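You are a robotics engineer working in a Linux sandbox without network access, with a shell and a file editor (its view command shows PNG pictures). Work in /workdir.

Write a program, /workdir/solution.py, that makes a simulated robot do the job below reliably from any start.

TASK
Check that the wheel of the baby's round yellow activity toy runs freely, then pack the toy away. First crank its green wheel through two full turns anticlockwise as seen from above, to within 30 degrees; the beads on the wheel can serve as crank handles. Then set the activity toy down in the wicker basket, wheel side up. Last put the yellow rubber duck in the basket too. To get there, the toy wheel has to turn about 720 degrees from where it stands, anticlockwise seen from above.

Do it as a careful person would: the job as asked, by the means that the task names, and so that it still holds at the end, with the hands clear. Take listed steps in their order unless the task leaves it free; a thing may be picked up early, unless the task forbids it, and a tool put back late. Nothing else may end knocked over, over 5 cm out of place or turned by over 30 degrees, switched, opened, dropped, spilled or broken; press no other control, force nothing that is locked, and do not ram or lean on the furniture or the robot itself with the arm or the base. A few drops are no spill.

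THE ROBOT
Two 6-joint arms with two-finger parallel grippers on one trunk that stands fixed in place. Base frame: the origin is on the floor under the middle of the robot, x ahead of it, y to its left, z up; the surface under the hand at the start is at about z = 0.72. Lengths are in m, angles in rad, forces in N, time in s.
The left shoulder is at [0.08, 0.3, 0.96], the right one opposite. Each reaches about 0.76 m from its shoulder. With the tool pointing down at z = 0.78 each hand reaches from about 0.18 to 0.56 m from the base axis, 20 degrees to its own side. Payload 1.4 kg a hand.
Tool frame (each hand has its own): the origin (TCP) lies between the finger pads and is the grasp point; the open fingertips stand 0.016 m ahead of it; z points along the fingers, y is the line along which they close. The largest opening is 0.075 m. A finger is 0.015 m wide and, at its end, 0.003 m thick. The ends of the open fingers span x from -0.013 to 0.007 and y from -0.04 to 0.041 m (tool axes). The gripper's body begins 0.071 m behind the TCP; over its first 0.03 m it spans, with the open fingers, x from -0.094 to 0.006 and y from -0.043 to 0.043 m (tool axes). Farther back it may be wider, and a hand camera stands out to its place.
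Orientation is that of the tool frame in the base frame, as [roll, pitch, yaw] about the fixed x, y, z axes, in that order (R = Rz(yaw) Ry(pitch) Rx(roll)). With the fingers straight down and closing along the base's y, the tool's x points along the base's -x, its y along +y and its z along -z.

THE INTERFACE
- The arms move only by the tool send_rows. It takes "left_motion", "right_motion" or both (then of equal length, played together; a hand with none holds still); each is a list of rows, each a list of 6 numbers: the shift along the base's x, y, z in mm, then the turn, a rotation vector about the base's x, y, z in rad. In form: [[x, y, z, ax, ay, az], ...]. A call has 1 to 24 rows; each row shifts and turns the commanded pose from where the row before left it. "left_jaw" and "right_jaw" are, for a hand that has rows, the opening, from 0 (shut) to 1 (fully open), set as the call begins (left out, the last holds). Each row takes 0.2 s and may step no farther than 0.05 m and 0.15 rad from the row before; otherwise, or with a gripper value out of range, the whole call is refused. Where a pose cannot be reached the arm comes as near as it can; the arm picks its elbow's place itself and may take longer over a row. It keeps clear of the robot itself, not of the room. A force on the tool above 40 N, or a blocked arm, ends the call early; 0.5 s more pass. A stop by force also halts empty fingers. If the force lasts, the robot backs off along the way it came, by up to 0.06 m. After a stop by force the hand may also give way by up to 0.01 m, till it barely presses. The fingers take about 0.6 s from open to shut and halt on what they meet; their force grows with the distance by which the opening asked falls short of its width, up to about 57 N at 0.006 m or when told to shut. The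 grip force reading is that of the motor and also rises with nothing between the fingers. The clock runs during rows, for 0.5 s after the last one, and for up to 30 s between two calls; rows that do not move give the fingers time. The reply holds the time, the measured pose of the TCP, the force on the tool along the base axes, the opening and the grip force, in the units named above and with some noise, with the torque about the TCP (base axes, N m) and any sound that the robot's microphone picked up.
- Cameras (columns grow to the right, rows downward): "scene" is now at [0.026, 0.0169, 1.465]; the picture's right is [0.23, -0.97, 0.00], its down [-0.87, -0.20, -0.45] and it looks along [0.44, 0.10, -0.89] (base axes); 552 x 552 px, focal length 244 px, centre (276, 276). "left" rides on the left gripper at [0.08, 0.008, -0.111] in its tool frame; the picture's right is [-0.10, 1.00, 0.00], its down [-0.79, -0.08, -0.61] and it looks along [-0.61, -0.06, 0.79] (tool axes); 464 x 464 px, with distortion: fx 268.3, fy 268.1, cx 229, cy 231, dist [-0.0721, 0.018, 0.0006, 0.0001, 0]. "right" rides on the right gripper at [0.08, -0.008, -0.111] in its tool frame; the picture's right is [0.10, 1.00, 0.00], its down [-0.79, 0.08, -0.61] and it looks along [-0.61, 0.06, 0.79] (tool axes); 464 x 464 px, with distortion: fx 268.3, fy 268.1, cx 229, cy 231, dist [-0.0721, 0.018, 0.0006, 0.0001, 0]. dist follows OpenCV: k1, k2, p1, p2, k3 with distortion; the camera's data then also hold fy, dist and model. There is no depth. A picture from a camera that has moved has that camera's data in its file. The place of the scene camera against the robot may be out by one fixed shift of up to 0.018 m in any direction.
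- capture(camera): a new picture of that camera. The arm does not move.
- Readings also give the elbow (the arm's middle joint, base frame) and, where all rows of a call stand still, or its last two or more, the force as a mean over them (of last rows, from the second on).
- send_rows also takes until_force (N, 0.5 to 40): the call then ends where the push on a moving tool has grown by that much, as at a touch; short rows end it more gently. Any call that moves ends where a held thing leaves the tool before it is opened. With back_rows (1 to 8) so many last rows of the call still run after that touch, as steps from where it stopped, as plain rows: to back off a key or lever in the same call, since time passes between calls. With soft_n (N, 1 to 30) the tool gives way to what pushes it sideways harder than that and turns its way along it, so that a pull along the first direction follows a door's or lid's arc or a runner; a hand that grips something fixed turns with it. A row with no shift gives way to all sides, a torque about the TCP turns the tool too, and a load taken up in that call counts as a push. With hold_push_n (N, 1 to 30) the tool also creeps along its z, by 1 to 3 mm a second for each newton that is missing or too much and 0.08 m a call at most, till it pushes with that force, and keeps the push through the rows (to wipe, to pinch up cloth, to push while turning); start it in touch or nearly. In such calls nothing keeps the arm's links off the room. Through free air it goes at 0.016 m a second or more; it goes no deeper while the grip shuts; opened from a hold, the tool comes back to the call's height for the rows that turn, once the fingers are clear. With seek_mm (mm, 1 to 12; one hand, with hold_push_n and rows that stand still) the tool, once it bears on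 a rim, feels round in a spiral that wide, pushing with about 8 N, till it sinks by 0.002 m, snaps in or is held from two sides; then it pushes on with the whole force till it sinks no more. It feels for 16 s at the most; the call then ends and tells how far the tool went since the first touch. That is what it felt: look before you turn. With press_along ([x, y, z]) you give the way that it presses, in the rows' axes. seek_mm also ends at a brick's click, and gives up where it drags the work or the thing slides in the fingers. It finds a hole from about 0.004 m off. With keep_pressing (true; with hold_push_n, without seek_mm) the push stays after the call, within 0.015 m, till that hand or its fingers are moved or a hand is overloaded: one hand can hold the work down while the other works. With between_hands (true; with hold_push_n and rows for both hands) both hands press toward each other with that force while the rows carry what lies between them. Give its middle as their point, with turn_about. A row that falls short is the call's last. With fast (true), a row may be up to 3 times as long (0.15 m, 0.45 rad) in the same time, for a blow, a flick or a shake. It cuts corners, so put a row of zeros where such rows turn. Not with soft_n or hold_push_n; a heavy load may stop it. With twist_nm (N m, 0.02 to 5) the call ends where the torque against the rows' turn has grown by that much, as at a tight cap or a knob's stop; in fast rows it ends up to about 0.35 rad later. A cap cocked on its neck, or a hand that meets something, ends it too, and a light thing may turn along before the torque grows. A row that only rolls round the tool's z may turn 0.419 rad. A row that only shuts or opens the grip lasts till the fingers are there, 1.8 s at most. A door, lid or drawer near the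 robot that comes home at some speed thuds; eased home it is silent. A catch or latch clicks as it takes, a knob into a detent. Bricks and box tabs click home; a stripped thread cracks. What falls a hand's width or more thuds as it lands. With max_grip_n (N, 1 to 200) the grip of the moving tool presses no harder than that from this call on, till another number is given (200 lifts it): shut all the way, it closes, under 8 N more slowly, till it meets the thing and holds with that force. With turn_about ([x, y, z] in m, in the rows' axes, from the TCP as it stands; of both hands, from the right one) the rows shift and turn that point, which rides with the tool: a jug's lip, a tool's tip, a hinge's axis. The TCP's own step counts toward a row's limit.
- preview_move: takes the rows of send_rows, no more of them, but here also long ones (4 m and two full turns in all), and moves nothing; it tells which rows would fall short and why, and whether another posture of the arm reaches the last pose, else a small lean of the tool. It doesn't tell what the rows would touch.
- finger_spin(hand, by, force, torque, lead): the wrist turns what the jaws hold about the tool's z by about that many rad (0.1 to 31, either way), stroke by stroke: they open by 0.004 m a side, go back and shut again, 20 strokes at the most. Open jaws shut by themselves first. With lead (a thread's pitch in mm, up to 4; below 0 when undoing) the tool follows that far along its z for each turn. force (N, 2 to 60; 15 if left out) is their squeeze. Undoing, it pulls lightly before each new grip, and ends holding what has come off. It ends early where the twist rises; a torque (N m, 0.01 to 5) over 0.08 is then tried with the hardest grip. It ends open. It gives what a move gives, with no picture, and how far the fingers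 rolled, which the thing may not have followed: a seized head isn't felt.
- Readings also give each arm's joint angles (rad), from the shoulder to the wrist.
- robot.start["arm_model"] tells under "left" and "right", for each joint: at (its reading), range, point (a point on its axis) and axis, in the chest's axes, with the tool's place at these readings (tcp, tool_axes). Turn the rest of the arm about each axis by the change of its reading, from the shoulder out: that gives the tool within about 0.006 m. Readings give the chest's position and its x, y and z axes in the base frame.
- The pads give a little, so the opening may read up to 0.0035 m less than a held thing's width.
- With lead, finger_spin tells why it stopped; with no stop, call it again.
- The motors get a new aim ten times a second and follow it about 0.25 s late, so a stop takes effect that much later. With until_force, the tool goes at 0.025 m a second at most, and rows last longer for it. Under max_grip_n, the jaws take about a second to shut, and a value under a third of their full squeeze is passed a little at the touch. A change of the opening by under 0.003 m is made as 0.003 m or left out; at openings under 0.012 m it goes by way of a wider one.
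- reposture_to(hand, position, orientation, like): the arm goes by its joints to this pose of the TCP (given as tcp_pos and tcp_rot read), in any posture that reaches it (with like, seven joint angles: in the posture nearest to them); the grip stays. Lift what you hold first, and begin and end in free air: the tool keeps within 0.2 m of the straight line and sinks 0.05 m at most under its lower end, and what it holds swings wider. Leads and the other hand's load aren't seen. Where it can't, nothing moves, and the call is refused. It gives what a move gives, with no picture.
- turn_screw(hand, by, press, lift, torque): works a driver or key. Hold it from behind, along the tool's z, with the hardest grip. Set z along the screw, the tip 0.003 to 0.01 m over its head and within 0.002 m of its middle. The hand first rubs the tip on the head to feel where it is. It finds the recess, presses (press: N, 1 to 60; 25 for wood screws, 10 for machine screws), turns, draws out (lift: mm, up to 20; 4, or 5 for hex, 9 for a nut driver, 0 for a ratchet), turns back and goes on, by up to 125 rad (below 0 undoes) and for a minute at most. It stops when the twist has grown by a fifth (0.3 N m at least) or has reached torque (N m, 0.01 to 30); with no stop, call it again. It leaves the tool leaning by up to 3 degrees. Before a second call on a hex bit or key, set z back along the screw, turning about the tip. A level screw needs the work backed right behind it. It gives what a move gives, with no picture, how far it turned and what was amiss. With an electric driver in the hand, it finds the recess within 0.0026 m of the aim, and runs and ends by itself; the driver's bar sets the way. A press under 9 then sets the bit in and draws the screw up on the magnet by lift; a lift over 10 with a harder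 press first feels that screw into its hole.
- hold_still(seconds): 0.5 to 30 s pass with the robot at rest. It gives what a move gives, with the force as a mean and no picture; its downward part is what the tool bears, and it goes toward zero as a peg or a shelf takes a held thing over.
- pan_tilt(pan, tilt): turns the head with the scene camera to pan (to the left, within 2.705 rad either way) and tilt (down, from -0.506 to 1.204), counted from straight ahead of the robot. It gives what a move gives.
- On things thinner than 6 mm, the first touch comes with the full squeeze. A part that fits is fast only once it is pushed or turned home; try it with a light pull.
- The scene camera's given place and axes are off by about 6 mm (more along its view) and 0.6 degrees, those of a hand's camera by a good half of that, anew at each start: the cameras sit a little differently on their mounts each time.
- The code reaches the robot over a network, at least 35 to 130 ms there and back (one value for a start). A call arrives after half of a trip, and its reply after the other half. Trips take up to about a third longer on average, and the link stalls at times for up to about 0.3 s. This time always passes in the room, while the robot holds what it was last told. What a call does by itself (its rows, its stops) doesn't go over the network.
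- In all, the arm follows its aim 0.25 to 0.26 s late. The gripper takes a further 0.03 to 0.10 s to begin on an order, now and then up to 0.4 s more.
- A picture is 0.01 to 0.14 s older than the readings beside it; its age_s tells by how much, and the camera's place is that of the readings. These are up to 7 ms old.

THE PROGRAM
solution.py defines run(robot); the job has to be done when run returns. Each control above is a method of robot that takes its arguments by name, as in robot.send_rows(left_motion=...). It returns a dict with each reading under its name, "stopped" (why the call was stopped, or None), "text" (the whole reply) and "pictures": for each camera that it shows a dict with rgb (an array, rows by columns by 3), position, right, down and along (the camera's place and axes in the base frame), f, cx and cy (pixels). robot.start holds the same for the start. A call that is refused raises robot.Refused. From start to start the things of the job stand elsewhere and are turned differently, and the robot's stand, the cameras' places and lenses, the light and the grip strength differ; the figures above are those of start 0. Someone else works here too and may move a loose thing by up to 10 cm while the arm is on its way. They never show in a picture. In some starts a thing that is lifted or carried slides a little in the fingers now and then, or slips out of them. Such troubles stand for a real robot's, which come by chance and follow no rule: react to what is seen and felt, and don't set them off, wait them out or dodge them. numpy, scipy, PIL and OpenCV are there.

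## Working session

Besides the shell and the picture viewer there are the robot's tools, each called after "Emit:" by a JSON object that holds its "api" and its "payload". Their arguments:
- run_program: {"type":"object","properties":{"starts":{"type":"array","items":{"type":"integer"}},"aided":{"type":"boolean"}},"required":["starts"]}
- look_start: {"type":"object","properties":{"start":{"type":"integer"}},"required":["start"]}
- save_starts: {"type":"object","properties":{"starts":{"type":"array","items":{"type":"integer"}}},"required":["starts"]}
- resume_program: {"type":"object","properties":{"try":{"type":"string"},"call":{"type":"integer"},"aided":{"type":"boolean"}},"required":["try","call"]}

Start 0 reads:
time_s: 0.0
left_tcp_pos: [0.3971, 0.3002, 0.8846]
left_tcp_rot: [3.136, 0.002, 3.135]
left_ft_force: [-0.6, -0.1, 0.5]
left_wrist_torque: [0.04, -0.02, 0.01]
left_finger_gap: 0.0749
left_finger_force: 0.2
left_joint angles: [0.002, 0.466, 0.0, 1.628, 1.044, 1.576, -0.005]
left_elbow: [0.199, 0.3, 1.196]
right_tcp_pos: [0.3982, -0.2991, 0.8862]
right_tcp_rot: [-3.135, 0.005, -3.131]
right_ft_force: [0.1, 0.4, -0.6]
right_wrist_torque: [0.03, 0.0, 0.0]
right_finger_gap: 0.0749
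right_finger_force: 0.0
right_joint angles: [0.005, 0.464, 0.0, 1.625, 1.045, 1.578, -0.005]
right_elbow: [0.1981, -0.299, 1.1961]
chest position: [-0.0, -0.0001, 0.9598]
chest axes: [[1.0, 0.0, 0.0], [0.0, 1.0, 0.0], [0.0, 0.0, 1.0]]
head pan, tilt: [0.23, 1.098]
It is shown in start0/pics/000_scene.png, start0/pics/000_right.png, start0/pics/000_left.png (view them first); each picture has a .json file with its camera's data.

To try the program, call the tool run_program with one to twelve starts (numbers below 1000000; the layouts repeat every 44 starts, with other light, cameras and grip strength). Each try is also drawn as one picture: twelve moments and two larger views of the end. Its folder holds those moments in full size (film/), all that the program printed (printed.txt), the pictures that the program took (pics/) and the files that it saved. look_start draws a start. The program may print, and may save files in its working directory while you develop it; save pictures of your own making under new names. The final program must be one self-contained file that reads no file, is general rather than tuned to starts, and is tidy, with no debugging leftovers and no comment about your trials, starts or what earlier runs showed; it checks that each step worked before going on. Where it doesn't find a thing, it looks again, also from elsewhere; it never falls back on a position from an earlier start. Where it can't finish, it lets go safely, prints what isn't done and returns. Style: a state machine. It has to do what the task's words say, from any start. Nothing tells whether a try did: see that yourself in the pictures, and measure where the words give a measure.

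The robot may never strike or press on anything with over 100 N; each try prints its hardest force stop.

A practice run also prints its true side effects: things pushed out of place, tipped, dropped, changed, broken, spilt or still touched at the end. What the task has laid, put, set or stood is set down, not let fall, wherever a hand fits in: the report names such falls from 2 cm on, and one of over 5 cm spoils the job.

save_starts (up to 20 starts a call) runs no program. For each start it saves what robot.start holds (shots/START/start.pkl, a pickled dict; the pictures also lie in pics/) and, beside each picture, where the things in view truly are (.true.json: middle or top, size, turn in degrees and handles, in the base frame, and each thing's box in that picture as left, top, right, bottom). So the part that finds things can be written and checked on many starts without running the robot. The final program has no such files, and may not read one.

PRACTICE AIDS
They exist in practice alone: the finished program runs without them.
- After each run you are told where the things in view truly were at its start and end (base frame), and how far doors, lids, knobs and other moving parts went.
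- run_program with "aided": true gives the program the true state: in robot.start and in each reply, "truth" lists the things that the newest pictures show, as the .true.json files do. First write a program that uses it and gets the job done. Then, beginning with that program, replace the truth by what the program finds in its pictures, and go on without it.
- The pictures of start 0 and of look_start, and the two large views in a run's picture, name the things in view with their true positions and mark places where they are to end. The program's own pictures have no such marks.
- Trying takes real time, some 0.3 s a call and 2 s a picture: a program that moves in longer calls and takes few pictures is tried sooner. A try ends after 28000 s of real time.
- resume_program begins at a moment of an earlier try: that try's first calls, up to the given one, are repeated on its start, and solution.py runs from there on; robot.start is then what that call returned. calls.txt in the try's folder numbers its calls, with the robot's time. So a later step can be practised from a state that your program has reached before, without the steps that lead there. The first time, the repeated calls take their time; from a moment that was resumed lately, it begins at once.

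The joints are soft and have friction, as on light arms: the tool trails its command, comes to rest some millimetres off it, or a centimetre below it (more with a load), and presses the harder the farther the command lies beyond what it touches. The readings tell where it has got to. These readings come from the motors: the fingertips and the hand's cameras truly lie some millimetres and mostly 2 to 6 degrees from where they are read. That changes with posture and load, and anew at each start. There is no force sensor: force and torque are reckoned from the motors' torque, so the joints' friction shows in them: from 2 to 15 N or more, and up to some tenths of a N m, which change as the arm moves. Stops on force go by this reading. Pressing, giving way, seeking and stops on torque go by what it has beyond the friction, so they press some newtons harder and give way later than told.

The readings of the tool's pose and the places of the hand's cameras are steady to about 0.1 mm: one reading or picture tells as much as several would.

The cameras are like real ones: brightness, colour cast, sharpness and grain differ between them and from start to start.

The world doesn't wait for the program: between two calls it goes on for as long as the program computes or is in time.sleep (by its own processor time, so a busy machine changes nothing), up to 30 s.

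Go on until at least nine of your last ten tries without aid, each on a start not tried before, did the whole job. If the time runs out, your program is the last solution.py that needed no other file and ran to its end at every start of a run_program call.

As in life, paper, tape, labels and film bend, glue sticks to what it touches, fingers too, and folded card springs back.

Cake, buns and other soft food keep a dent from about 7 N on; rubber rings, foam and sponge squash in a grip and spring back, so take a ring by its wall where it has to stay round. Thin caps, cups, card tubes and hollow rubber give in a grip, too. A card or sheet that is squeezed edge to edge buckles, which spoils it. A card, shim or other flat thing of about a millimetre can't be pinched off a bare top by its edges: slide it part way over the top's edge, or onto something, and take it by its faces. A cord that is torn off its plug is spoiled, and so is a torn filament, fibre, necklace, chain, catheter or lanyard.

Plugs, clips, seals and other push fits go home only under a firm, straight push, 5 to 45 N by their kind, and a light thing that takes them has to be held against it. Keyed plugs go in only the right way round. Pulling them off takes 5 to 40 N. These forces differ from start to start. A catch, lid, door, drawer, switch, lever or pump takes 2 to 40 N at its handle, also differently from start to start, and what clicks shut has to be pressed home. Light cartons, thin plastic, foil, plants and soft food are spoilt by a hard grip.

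```bash
cd /workdir; ls -laR . | head -50; cat start0/pics/*.json; nproc; free -g; python3 -V; pip list 2>/dev/null | head -50
```

```text
.:
total 16
drwxr-xr-x  4 agent agent 4096 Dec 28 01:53 .
drwxr-xr-x 22 root  root  4096 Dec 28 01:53 ..
drwxr-xr-x  2 agent agent 4096 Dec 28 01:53 pics
drwxr-xr-x  3 agent agent 4096 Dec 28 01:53 start0

./pics:
total 8
drwxr-xr-x 2 agent agent 4096 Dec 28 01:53 .
drwxr-xr-x 4 agent agent 4096 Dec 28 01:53 ..

./start0:
total 12
drwxr-xr-x 3 agent agent 4096 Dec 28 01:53 .
drwxr-xr-x 4 agent agent 4096 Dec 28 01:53 ..
drwxr-xr-x 2 agent agent 4096 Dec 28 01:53 pics

./start0/pics:
total 1132
drwxr-xr-x 2 agent agent   4096 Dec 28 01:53 .
drwxr-xr-x 3 agent agent   4096 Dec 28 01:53 ..
-rw-r--r-- 1 agent agent    273 Jan  1  1970 000_left.json
-rw-r--r-- 1 agent agent 368321 Jan  1  1970 000_left.png
-rw-r--r-- 1 agent agent    276 Jan  1  1970 000_right.json
-rw-r--r-- 1 agent agent 277222 Jan  1  1970 000_right.png
-rw-r--r-- 1 agent agent    196 Jan  1  1970 000_scene.json
-rw-r--r-- 1 agent agent 490024 Jan  1  1970 000_scene.png
{"position": [0.3159, 0.3077, 0.9959], "right": [0.105, 0.9944, 0.0059], "down": [0.785, -0.0866, 0.6135], "along": [0.6106, -0.0597, -0.7897], "f": 268.3, "cx": 229.0, "cy": 231.0, "fy": 268.1, "dist": [-0.0721, 0.018, 0.0006, 0.0001, 0], "model": "radial", "age_s": 0.03}{"position": [0.3176, -0.307, 0.9959], "right": [-0.1071, 0.9943, -0.0062], "down": [0.7822, 0.0882, 0.6168], "along": [0.6137, 0.0612, -0.7872], "f": 268.3, "cx": 229.0, "cy": 231.0, "fy": 268.1, "dist": [-0.0721, 0.018, 0.0006, 0.0001, 0], "model": "radial", "age_s": 0.027}{"position": [0.026, 0.0169, 1.465], "right": [0.2289, -0.9734, 0.0], "down": [-0.8669, -0.2039, -0.4549], "along": [0.4428, 0.1041, -0.8905], "f": 244.1, "cx": 276.0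, "cy": 276.0, "age_s": 0.014}2
               total        used        free      shared  buff/cache   available
Mem:               3           0           3           0           0           3
Swap:              0           0           0
Python 3.13.15
```

View /workdir/start0/pics/000_scene.png

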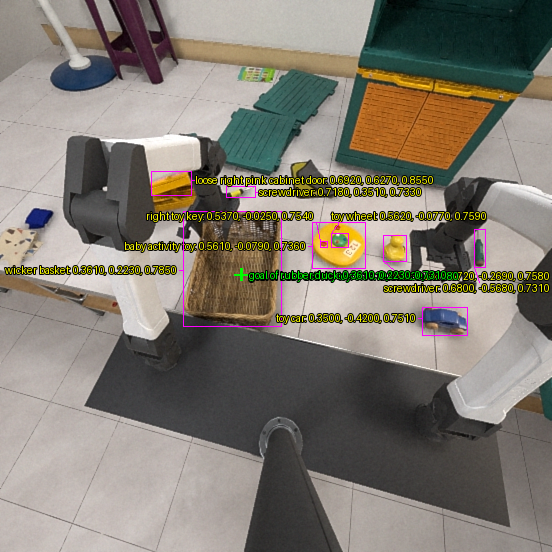

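View /workdir/start0/pics/000_right.png

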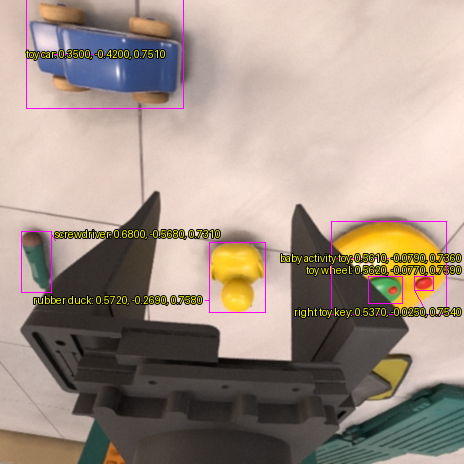

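View /workdir/start0/pics/000_left.png

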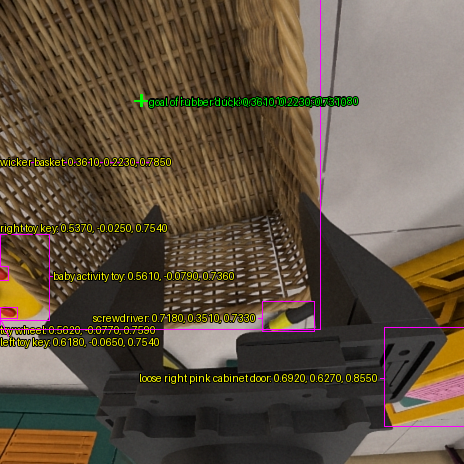

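Emit:
{"api": "save_starts", "payload": {"starts": [0,1,2,3,4,5,6,7,8,9,10,11,12,13,14,15,16,17,18,19]}}

```text
shots/0: start.pkl, pics/000_scene.true.json, pics/000_right.true.json, pics/000_left.true.json
shots/1: start.pkl, pics/000_scene.true.json, pics/000_right.true.json, pics/000_left.true.json
shots/2: start.pkl, pics/000_scene.true.json, pics/000_right.true.json, pics/000_left.true.json
shots/3: start.pkl, pics/000_scene.true.json, pics/000_right.true.json, pics/000_left.true.json
shots/4: start.pkl, pics/000_scene.true.json, pics/000_right.true.json, pics/000_left.true.json
shots/5: start.pkl, pics/000_scene.true.json, pics/000_right.true.json, pics/000_left.true.json
shots/6: start.pkl, pics/000_scene.true.json, pics/000_right.true.json, pics/000_left.true.json
shots/7: start.pkl, pics/000_scene.true.json, pics/000_right.true.json, pics/000_left.true.json
shots/8: start.pkl, pics/000_scene.true.json, pics/000_right.true.json, pics/000_left.true.json
shots/9: start.pkl, pics/000_scene.true.json, pics/000_right.true.json, pics/000_left.true.json
shots/10: start.pkl, pics/000_scene.true.json, pics/000_right.true.json, pics/000_left.true.json
shots/11: start.pkl, pics/000_scene.true.json, pics/000_right.true.json, pics/000_left.true.json
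shots/12: start.pkl, pics/000_scene.true.json, pics/000_right.true.json, pics/000_left.true.json
shots/13: start.pkl, pics/000_scene.true.json, pics/000_right.true.json, pics/000_left.true.json
shots/14: start.pkl, pics/000_scene.true.json, pics/000_right.true.json, pics/000_left.true.json
shots/15: start.pkl, pics/000_scene.true.json, pics/000_right.true.json, pics/000_left.true.json
shots/16: start.pkl, pics/000_scene.true.json, pics/000_right.true.json, pics/000_left.true.json
shots/17: start.pkl, pics/000_scene.true.json, pics/000_right.true.json, pics/000_left.true.json
shots/18: start.pkl, pics/000_scene.true.json, pics/000_right.true.json, pics/000_left.true.json
shots/19: start.pkl, pics/000_scene.true.json, pics/000_right.true.json, pics/000_left.true.json
```

```bash
cd /workdir; ls -R shots | head -40; python3 -c "
import numpy, scipy, cv2, PIL; print(numpy.__version__, scipy.__version__, cv2.__version__, PIL.__version__)"; python3 -c "import matplotlib; print(matplotlib.__version__)"; python3 -c "import sklearn"; python3 -c "import torch"; which gcc g++
```

```text
shots:
0
1
10
11
12
13
14
15
16
17
18
19
2
3
4
5
6
7
8
9

shots/0:
pics
start.pkl

shots/0/pics:
000_left.json
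000_left.png
000_left.true.json
000_right.json
000_right.png
000_right.true.json
000_scene.json
000_scene.png
000_scene.true.json

shots/1:
pics
start.pkl
2.3.5 1.16.1 4.12.0 12.3.0Traceback (most recent call last):
  File "<string>", line 1, in <module>
    import matplotlib; print(matplotlib.__version__)
    ^^^^^^^^^^^^^^^^^
ModuleNotFoundError: No module named 'matplotlib'
Traceback (most recent call last):
  File "<string>", line 1, in <module>
    import sklearn
ModuleNotFoundError: No module named 'sklearn'
Traceback (most recent call last):
  File "<string>", line 1, in <module>
    import torch
ModuleNotFoundError: No module named 'torch'
which: no gcc in (/usr/local/sbin:/usr/local/bin:/usr/sbin:/usr/bin:/sbin:/bin)
which: no g++ in (/usr/local/sbin:/usr/local/bin:/usr/sbin:/usr/bin:/sbin:/bin)
```

```bash
cd /workdir; cat shots/0/pics/*.true.json; echo; python3 -c "
import pickle
d=pickle.load(open('shots/0/start.pkl','rb'))
for k,v in d.items():
    if k=='pictures':
        for c,p in v.items(): print(c,{a:(b if a!='rgb' else b.shape) for a,b in p.items()})
    else: print(k,repr(v))
"
```

```text
{"time_s": 0.0, "things": [{"name": "toy wheel", "centre": [0.562, -0.077, 0.759], "moves": "turns", "axis": [0.0, 0.0, 1.0], "pivot": [0.562, -0.077, 0.754], "now": 0.0, "shut_open": [0.0, 180.0], "box": [-12, 282, -1, 304]}, {"name": "baby activity toy", "centre": [0.561, -0.079, 0.736], "size": [0.175, 0.175, 0.033], "yaw": 154.0, "tilt": 0, "foot_top_z": [0.72, 0.753], "box": [-12, 234, 49, 320]}, {"name": "wicker basket", "top": [0.361, 0.223, 0.728], "size": [0.302, 0.192], "yaw": 10.0}, {"name": "rubber duck", "centre": [0.572, -0.269, 0.758], "size": [0.086, 0.068, 0.075], "yaw": 16.0, "tilt": 0, "foot_top_z": [0.72, 0.795]}, {"name": "wicker basket", "centre":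 [0.361, 0.223, 0.785], "size": [0.36, 0.25, 0.13], "yaw": 10.0, "tilt": 0, "foot_top_z": [0.72, 0.85], "box": [-11, -9, 320, 329]}, {"name": "toy car", "centre": [0.35, -0.42, 0.751], "size": [0.125, 0.062, 0.062], "yaw": -90.0, "tilt": 0, "foot_top_z": [0.72, 0.782]}, {"name": "right toy key", "centre": [0.537, -0.025, 0.754], "moves": "slides", "axis": [0.0, 0.0, -1.0], "now": -0.0, "shut_open": [0.0, 0.003], "box": [-11, 266, 8, 280]}, {"name": "screwdriver", "centre": [0.718, 0.351, 0.733], "size": [0.027, 0.027, 0.172], "yaw": 42.0, "tilt": 90, "foot_top_z": [0.72, 0.747], "box": [262, 301, 314, 331]}, {"name": "left toy key", "centre": [0.618, -0.065, 0.754], "moves": "slides", "axis": [0.0, 0.0, -1.0], "now": -0.0, "shut_open": [0.0, 0.003], "box": [0, 307, 17, 318]}, {"name": "screwdriver", "centre": [0.68, -0.568, 0.731], "size": [0.026, 0.026, 0.198], "yaw": 84.0, "tilt": 91, "foot_top_z": [0.717, 0.746]}, {"name": "loose right pink cabinet door", "centre": [0.692, 0.627, 0.855], "size": [0.233, 0.061, 0.307], "yaw": 132.0, "tilt": 81, "foot_top_z": [0.796, 0.914], "handles": [[0.635, 0.482, 0.901]], "box": [384, 327, 469, 426]}]}{"time_s": 0.0, "things": [{"name": "toy wheel", "centre": [0.562, -0.077, 0.759], "moves": "turns", "axis": [0.0, 0.0, 1.0], "pivot": [0.562, -0.077, 0.754], "now": 0.0, "shut_open": [0.0, 180.0], "box": [368, 276, 402, 303]}, {"name": "baby activity toy", "centre": [0.561, -0.079, 0.736], "size": [0.175, 0.175, 0.033], "yaw": 154.0, "tilt": 0, "foot_top_z": [0.72, 0.753], "box": [331, 221, 446, 314]}, {"name": "wicker basket", "top": [0.361, 0.223, 0.728], "size": [0.302, 0.192], "yaw": 10.0}, {"name": "rubber duck", "centre": [0.572, -0.269, 0.758], "size": [0.086, 0.068, 0.075], "yaw": 16.0, "tilt": 0, "foot_top_z": [0.72, 0.795],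 "box": [209, 242, 265, 312]}, {"name": "wicker basket", "centre": [0.361, 0.223, 0.785], "size": [0.36, 0.25, 0.13], "yaw": 10.0, "tilt": 0, "foot_top_z": [0.72, 0.85]}, {"name": "toy car", "centre": [0.35, -0.42, 0.751], "size": [0.125, 0.062, 0.062], "yaw": -90.0, "tilt": 0, "foot_top_z": [0.72, 0.782], "box": [26, -2, 183, 108]}, {"name": "right toy key", "centre": [0.537, -0.025, 0.754], "moves": "slides", "axis": [0.0, 0.0, -1.0], "now": -0.0, "shut_open": [0.0, 0.003], "box": [414, 276, 433, 290]}, {"name": "screwdriver", "centre": [0.718, 0.351, 0.733], "size": [0.027, 0.027, 0.172], "yaw": 42.0, "tilt": 90, "foot_top_z": [0.72, 0.747]}, {"name": "left toy key", "centre": [0.618, -0.065, 0.754], "moves": "slides", "axis": [0.0, 0.0, -1.0], "now": -0.0, "shut_open": [0.0, 0.003]}, {"name": "screwdriver", "centre": [0.68, -0.568, 0.731], "size": [0.026, 0.026, 0.198], "yaw": 84.0, "tilt": 91, "foot_top_z": [0.717, 0.746], "box": [21, 231, 51, 292]}, {"name": "loose right pink cabinet door", "centre": [0.692, 0.627, 0.855], "size": [0.233, 0.061, 0.307], "yaw": 132.0, "tilt": 81, "foot_top_z": [0.796, 0.914], "handles": [[0.635, 0.482, 0.901]]}]}{"time_s": 0.0, "things": [{"name": "toy wheel", "centre": [0.562, -0.077, 0.759], "moves": "turns", "axis": [0.0, 0.0, 1.0], "pivot": [0.562, -0.077, 0.754], "now": 0.0, "shut_open": [0.0, 180.0], "box": [331, 233, 348, 247]}, {"name": "baby activity toy", "centre": [0.561, -0.079, 0.736], "size": [0.175, 0.175, 0.033], "yaw": 154.0, "tilt": 0, "foot_top_z": [0.72, 0.753], "box": [312, 222, 365, 268]}, {"name": "wicker basket", "top": [0.361, 0.223, 0.728], "size": [0.302, 0.192], "yaw": 10.0}, {"name": "rubber duck", "centre": [0.572, -0.269, 0.758], "size": [0.086, 0.068, 0.075], "yaw": 16.0, "tilt": 0, "foot_top_z": [0.72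, 0.795], "box": [383, 235, 406, 261]}, {"name": "wicker basket", "centre": [0.361, 0.223, 0.785], "size": [0.36, 0.25, 0.13], "yaw": 10.0, "tilt": 0, "foot_top_z": [0.72, 0.85], "box": [183, 211, 281, 326]}, {"name": "toy car", "centre": [0.35, -0.42, 0.751], "size": [0.125, 0.062, 0.062], "yaw": -90.0, "tilt": 0, "foot_top_z": [0.72, 0.782], "box": [422, 307, 467, 335]}, {"name": "right toy key", "centre": [0.537, -0.025, 0.754], "moves": "slides", "axis": [0.0, 0.0, -1.0], "now": -0.0, "shut_open": [0.0, 0.003], "box": [320, 241, 327, 247]}, {"name": "screwdriver", "centre": [0.718, 0.351, 0.733], "size": [0.027, 0.027, 0.172], "yaw": 42.0, "tilt": 90, "foot_top_z": [0.72, 0.747], "box": [226, 186, 255, 197]}, {"name": "left toy key", "centre": [0.618, -0.065, 0.754], "moves": "slides", "axis": [0.0, 0.0, -1.0], "now": -0.0, "shut_open": [0.0, 0.003]}, {"name": "screwdriver", "centre": [0.68, -0.568, 0.731], "size": [0.026, 0.026, 0.198], "yaw": 84.0, "tilt": 91, "foot_top_z": [0.717, 0.746], "box": [474, 229, 485, 267]}, {"name": "loose right pink cabinet door", "centre": [0.692, 0.627, 0.855], "size": [0.233, 0.061, 0.307], "yaw": 132.0, "tilt": 81, "foot_top_z": [0.796, 0.914], "handles": [[0.635, 0.482, 0.901]], "box": [151, 171, 191, 195]}]}
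stopped None
text 'time_s: 0.0\nleft_tcp_pos: [0.3971, 0.3002, 0.8846]\nleft_tcp_rot: [3.136, 0.002, 3.135]\nleft_ft_force: [-0.6, -0.1, 0.5]\nleft_wrist_torque: [0.04, -0.02, 0.01]\nleft_finger_gap: 0.0749\nleft_finger_force: 0.2\nleft_joint angles: [0.002, 0.466, 0.0, 1.628, 1.044, 1.576, -0.005]\nleft_elbow: [0.199, 0.3, 1.196]\nright_tcp_pos: [0.3982, -0.2991, 0.8862]\nright_tcp_rot: [-3.135, 0.005, -3.131]\nright_ft_force: [0.1, 0.4, -0.6]\nright_wrist_torque: [0.03, 0.0, 0.0]\nright_finger_gap: 0.0749\nright_finger_force: 0.0\nright_joint angles: [0.005, 0.464, 0.0, 1.625, 1.045, 1.578, -0.005]\nright_elbow: [0.1981, -0.299, 1.1961]\nchest position: [-0.0, -0.0001, 0.9598]\nchest axes: [[1.0, 0.0, 0.0], [0.0, 1.0, 0.0], [0.0, 0.0, 1.0]]\nhead pan, tilt: [0.23, 1.098]'
time_s 0.0
left_tcp_pos [0.3971, 0.3002, 0.8846]
left_tcp_rot [3.136, 0.002, 3.135]
left_ft_force [-0.6, -0.1, 0.5]
left_wrist_torque [0.04, -0.02, 0.01]
left_finger_gap 0.0749
left_finger_force 0.2
left_joint angles [0.002, 0.466, 0.0, 1.628, 1.044, 1.576, -0.005]
left_elbow [0.199, 0.3, 1.196]
right_tcp_pos [0.3982, -0.2991, 0.8862]
right_tcp_rot [-3.135, 0.005, -3.131]
right_ft_force [0.1, 0.4, -0.6]
right_wrist_torque [0.03, 0.0, 0.0]
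right_finger_gap 0.0749
right_finger_force 0.0
right_joint angles [0.005, 0.464, 0.0, 1.625, 1.045, 1.578, -0.005]
right_elbow [0.1981, -0.299, 1.1961]
chest position [-0.0, -0.0001, 0.9598]
chest axes [[1.0, 0.0, 0.0], [0.0, 1.0, 0.0], [0.0, 0.0, 1.0]]
head pan, tilt [0.23, 1.098]
scene {'position': array([0.026 , 0.0169, 1.465 ]), 'right': array([ 0.2289, -0.9734,  0.    ]), 'down': array([-0.8669, -0.2039, -0.4549]), 'along': array([ 0.4428,  0.1041, -0.8905]), 'f': 244.1, 'cx': 276.0, 'cy': 276.0, 'age_s': 0.014, 'rgb': (552, 552, 3)}
right {'position': array([ 0.3176, -0.307 ,  0.9959]), 'right': array([-0.1071,  0.9943, -0.0062]), 'down': array([0.7822, 0.0882, 0.6168]), 'along': array([ 0.6137,  0.0612, -0.7872]), 'f': 268.3, 'cx': 229.0, 'cy': 231.0, 'fy': 268.1, 'dist': array([-0.0721,  0.018 ,  0.0006,  0.0001,  0.    ]), 'model': 'radial', 'age_s': 0.027, 'rgb': (464, 464, 3)}
left {'position': array([0.3159, 0.3077, 0.9959]), 'right': array([0.105 , 0.9944, 0.0059]), 'down': array([ 0.785 , -0.0866,  0.6135]), 'along': array([ 0.6106, -0.0597, -0.7897]), 'f': 268.3, 'cx': 229.0, 'cy': 231.0, 'fy': 268.1, 'dist': array([-0.0721,  0.018 ,  0.0006,  0.0001,  0.    ]), 'model': 'radial', 'age_s': 0.03, 'rgb': (464, 464, 3)}
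arm_model {'left': {'at': [0.00209, 0.46618, 0.0, 1.62926, 1.04458, 1.57586, -0.00471], 'range': [[-2.58309, 3.01942], [-1.53589, 2.05949], [0.0, 0.0], [0.03491, 3.05433], [-1.53589, 1.53589], [0.03491, 3.10669], [-2.05949, 2.05949]], 'point': [[0.06, 0.3, -0.0409], [0.08, 0.2999, 0.0], [0.08, 0.2999, 0.0], [0.1986, 0.2997, 0.2358], [0.4408, 0.2992, 0.1651], [0.4804, 0.2991, 0.0911], [0.4409, 0.2994, 0.0558]], 'axis': [[0.0, 0.0, -1.0], [0.002, 1.0, 0.0], [0.0, 0.0, 0.0], [0.002, 1.0, 0.0], [0.002, 1.0, 0.0], [1.0, -0.002, 0.0017], [-0.0018, -0.0051, 1.0]], 'slides': [False, False, False, False, False, False, False], 'tcp': [0.3972, 0.3004, -0.0753], 'tool_axes': [[-1.0, 0.0068, -0.0017], [0.0068, 1.0, 0.0051], [0.0018, 0.0051, -1.0]]}, 'right': {'at': [0.00576, 0.46408, 0.0, 1.62577, 1.04598, 1.57708, -0.00454], 'range': [[-2.58309, 3.01942], [-1.53589, 2.05949], [0.0, 0.0], [0.03491, 3.05433], [-1.53589, 1.53589], [0.03491, 3.10669], [-2.05949, 2.05949]], 'point': [[0.06, -0.3, -0.0409], [0.08, -0.2999, 0.0], [0.08, -0.2999, 0.0], [0.1982, -0.2992, 0.2361], [0.4407, -0.2978, 0.1666], [0.4806, -0.2976, 0.0929], [0.4413, -0.298, 0.0573]], 'axis': [[0.0, 0.0, 1.0], [-0.0057, 1.0, 0.0], [0.0, 0.0, 0.0], [-0.0057, 1.0, 0.0], [-0.0057, 1.0, 0.0], [-1.0, -0.0057, -0.0057], [0.0058, -0.0063, -1.0]], 'slides': [False, False, False, False, False, False, False], 'tcp': [0.3981, -0.2993, -0.0739], 'tool_axes': [[-0.9999, -0.0103, -0.0057], [-0.0103, 0.9999, -0.0063], [0.0058, -0.0063, -1.0]]}}
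```

```bash
cd /workdir; mkdir -p dev view; cat > dev/montage.py <<'E'
import sys, cv2, numpy as np
def montage(ims, cols, labels=None):
    h=max(i.shape[0] for i in ims); w=max(i.shape[1] for i in ims)
    rows=(len(ims)+cols-1)//cols
    M=np.zeros((rows*h,cols*w,3),np.uint8)
    for k,i in enumerate(ims):
        i=i.copy()
        if labels: cv2.putText(i,str(labels[k]),(4,16),0,0.55,(0,0,0),3); cv2.putText(i,str(labels[k]),(4,16),0,0.55,(255,255,255),1)
        M[(k//cols)*h:(k//cols)*h+i.shape[0],(k%cols)*w:(k%cols)*w+i.shape[1]]=i
    return M
E
python3 -c "
import sys; sys.path.insert(0,'dev')
from montage import *
ims=[cv2.imread(f'shots/{i}/pics/000_scene.png') for i in range(20)]
print([i.shape for i in ims])
cv2.imwrite('view/m0.png',montage(ims[:9],3,list(range(9))))
cv2.imwrite('view/m1.png',montage(ims[9:18],3,list(range(9,18))))
"
```

```text
[(552, 552, 3), (552, 552, 3), (552, 552, 3), (552, 552, 3), (552, 552, 3), (552, 552, 3), (552, 552, 3), (552, 552, 3), (552, 552, 3), (552, 552, 3), (552, 552, 3), (552, 552, 3), (552, 552, 3), (552, 552, 3), (552, 552, 3), (552, 552, 3), (552, 552, 3), (552, 552, 3), (552, 552, 3), (552, 552, 3)]
```

View /workdir/view/m0.png

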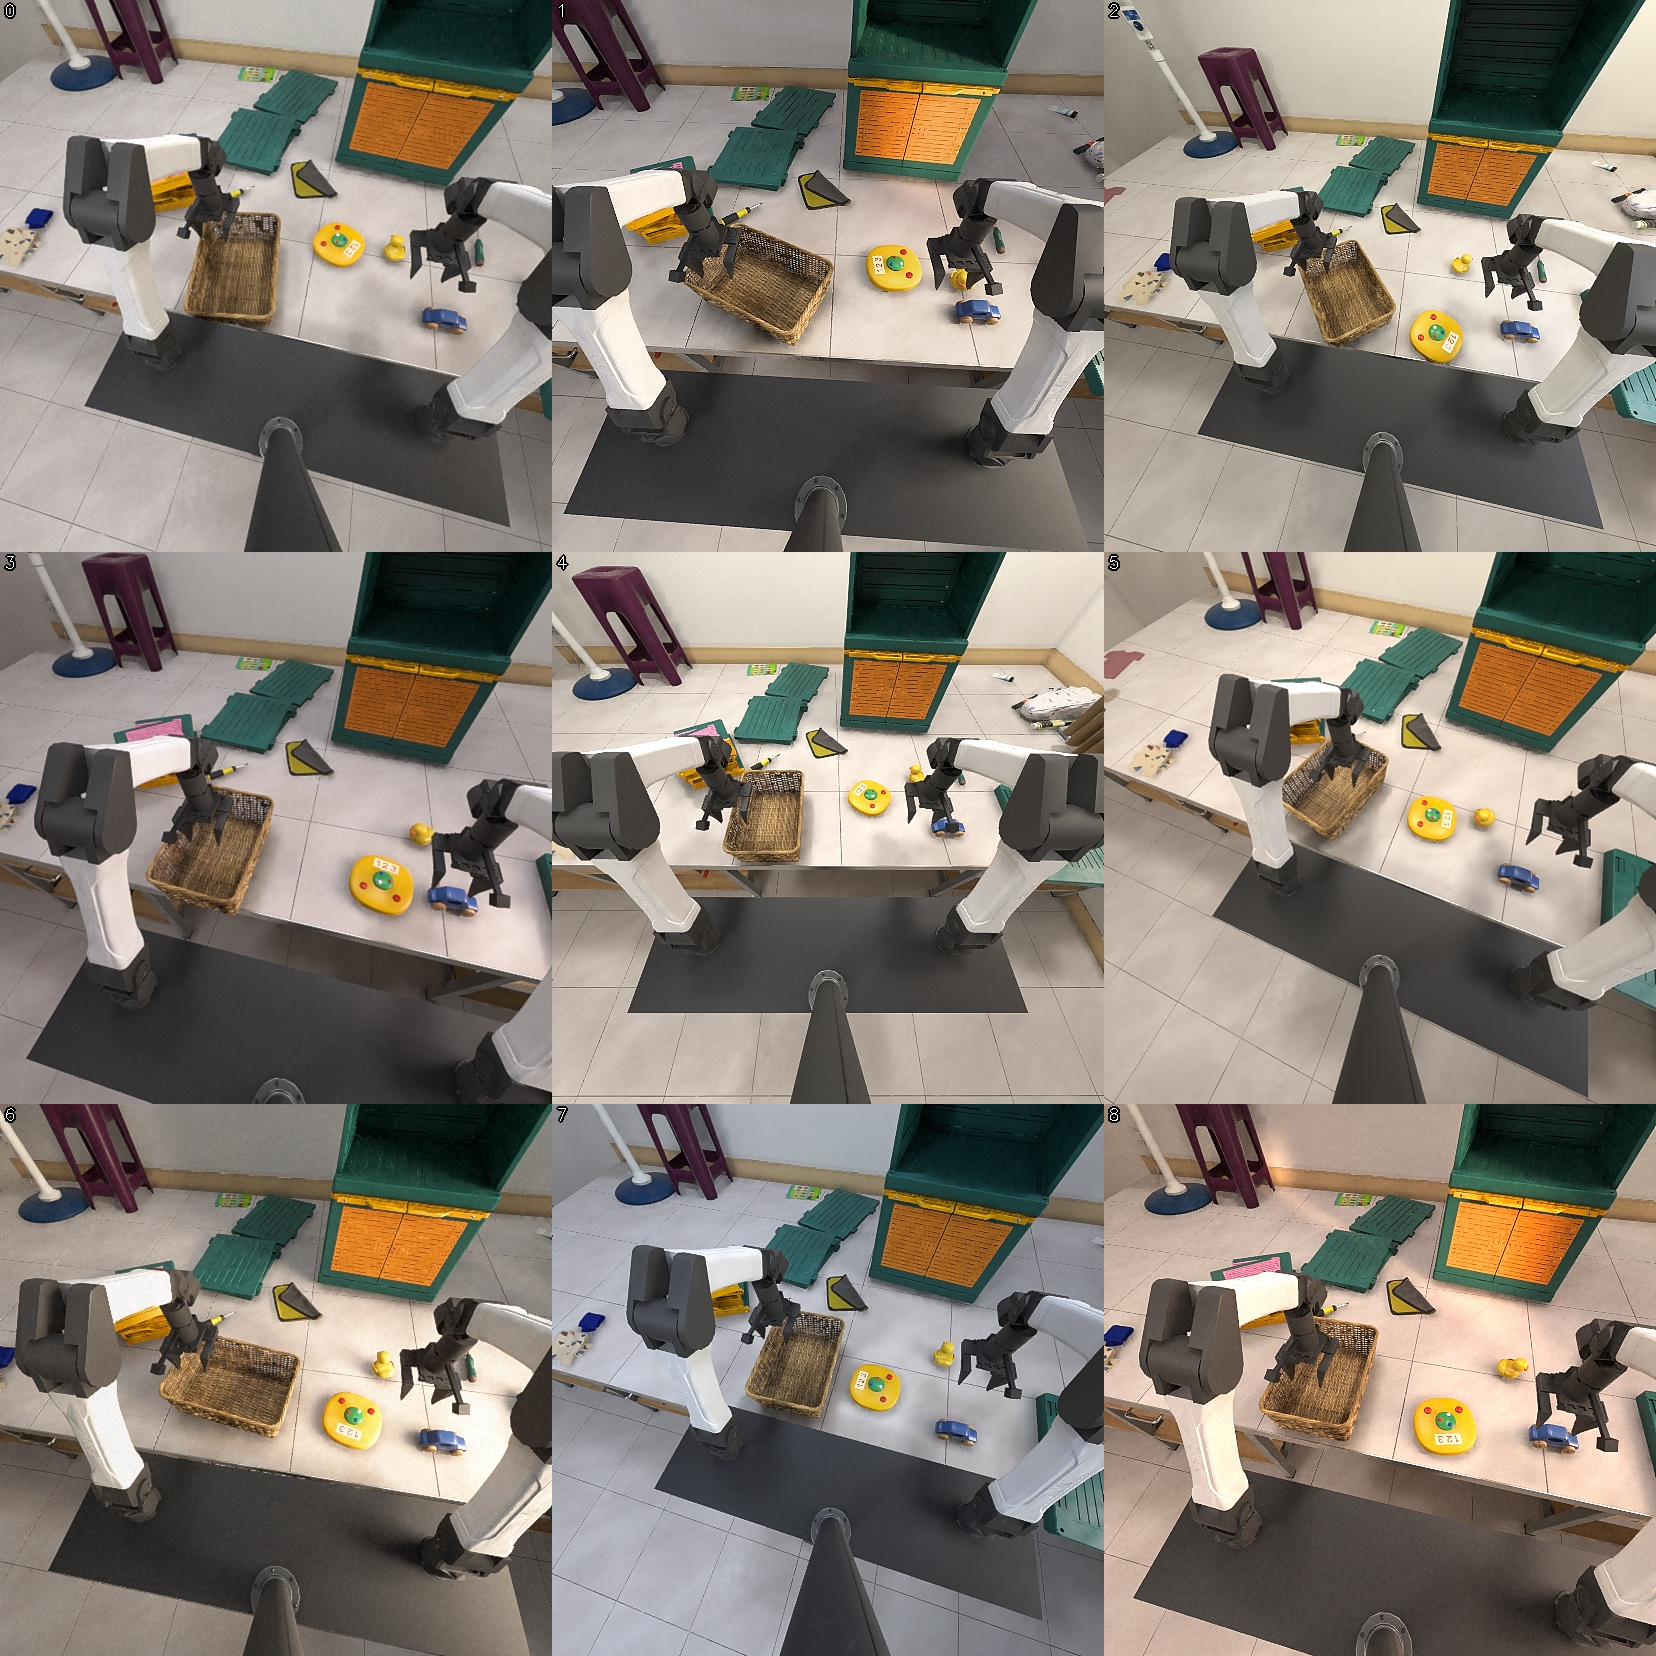

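```bash
cd /workdir; python3 -c "
import json,pickle
for i in range(20):
    T={}
    for c in ['scene','left','right']:
        for t in json.load(open(f'shots/{i}/pics/000_{c}.true.json'))['things']:
            T[t['name']+('_top' if 'top' in t else '')]=t
    d=pickle.load(open(f'shots/{i}/start.pkl','rb'))
    def s(n):
        t=T.get(n)
        return '-' if t is None else f\"{t.get('centre',t.get('top'))} {t.get('yaw','')} {t.get('size','')}\"
    print(i,'toy',s('baby activity toy'),'wheel',s('toy wheel'),T['toy wheel']['now'],'\n   duck',s('rubber duck'),'basket',s('wicker basket'),'car',s('toy car'),'\n   ',d['left_tcp_pos'],d['right_tcp_pos'],d['chest position'],d['head pan, tilt'],d['scene']['position'],d['scene']['f'],d['right']['f'], sorted(set(T)-{'baby activity toy','toy wheel','rubber duck','wicker basket','wicker basket_top','toy car','screwdriver','left toy key','right toy key'}))
"
python3 -c "
import sys; sys.path.insert(0,'dev')
from montage import *
ims=[cv2.imread(f'shots/{i}/pics/000_right.png') for i in range(20)]
cv2.imwrite('view/m0.png',montage(ims[:12],4,list(range(12))))
"
```

```text
Traceback (most recent call last):
  File "<string>", line 12, in <module>
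    print(i,'toy',s('baby activity toy'),'wheel',s('toy wheel'),T['toy wheel']['now'],'\n   duck',s('rubber duck'),'basket',s('wicker basket'),'car',s('toy car'),'\n   ',d['left_tcp_pos'],d['right_tcp_pos'],d['chest position'],d['head pan, tilt'],d['scene']['position'],d['scene']['f'],d['right']['f'], sorted(set(T)-{'baby activity toy','toy wheel','rubber duck','wicker basket','wicker basket_top','toy car','screwdriver','left toy key','right toy key'}))
                                                                                                                                                                                                                                                       ~^^^^^^^^^
KeyError: 'scene'
```

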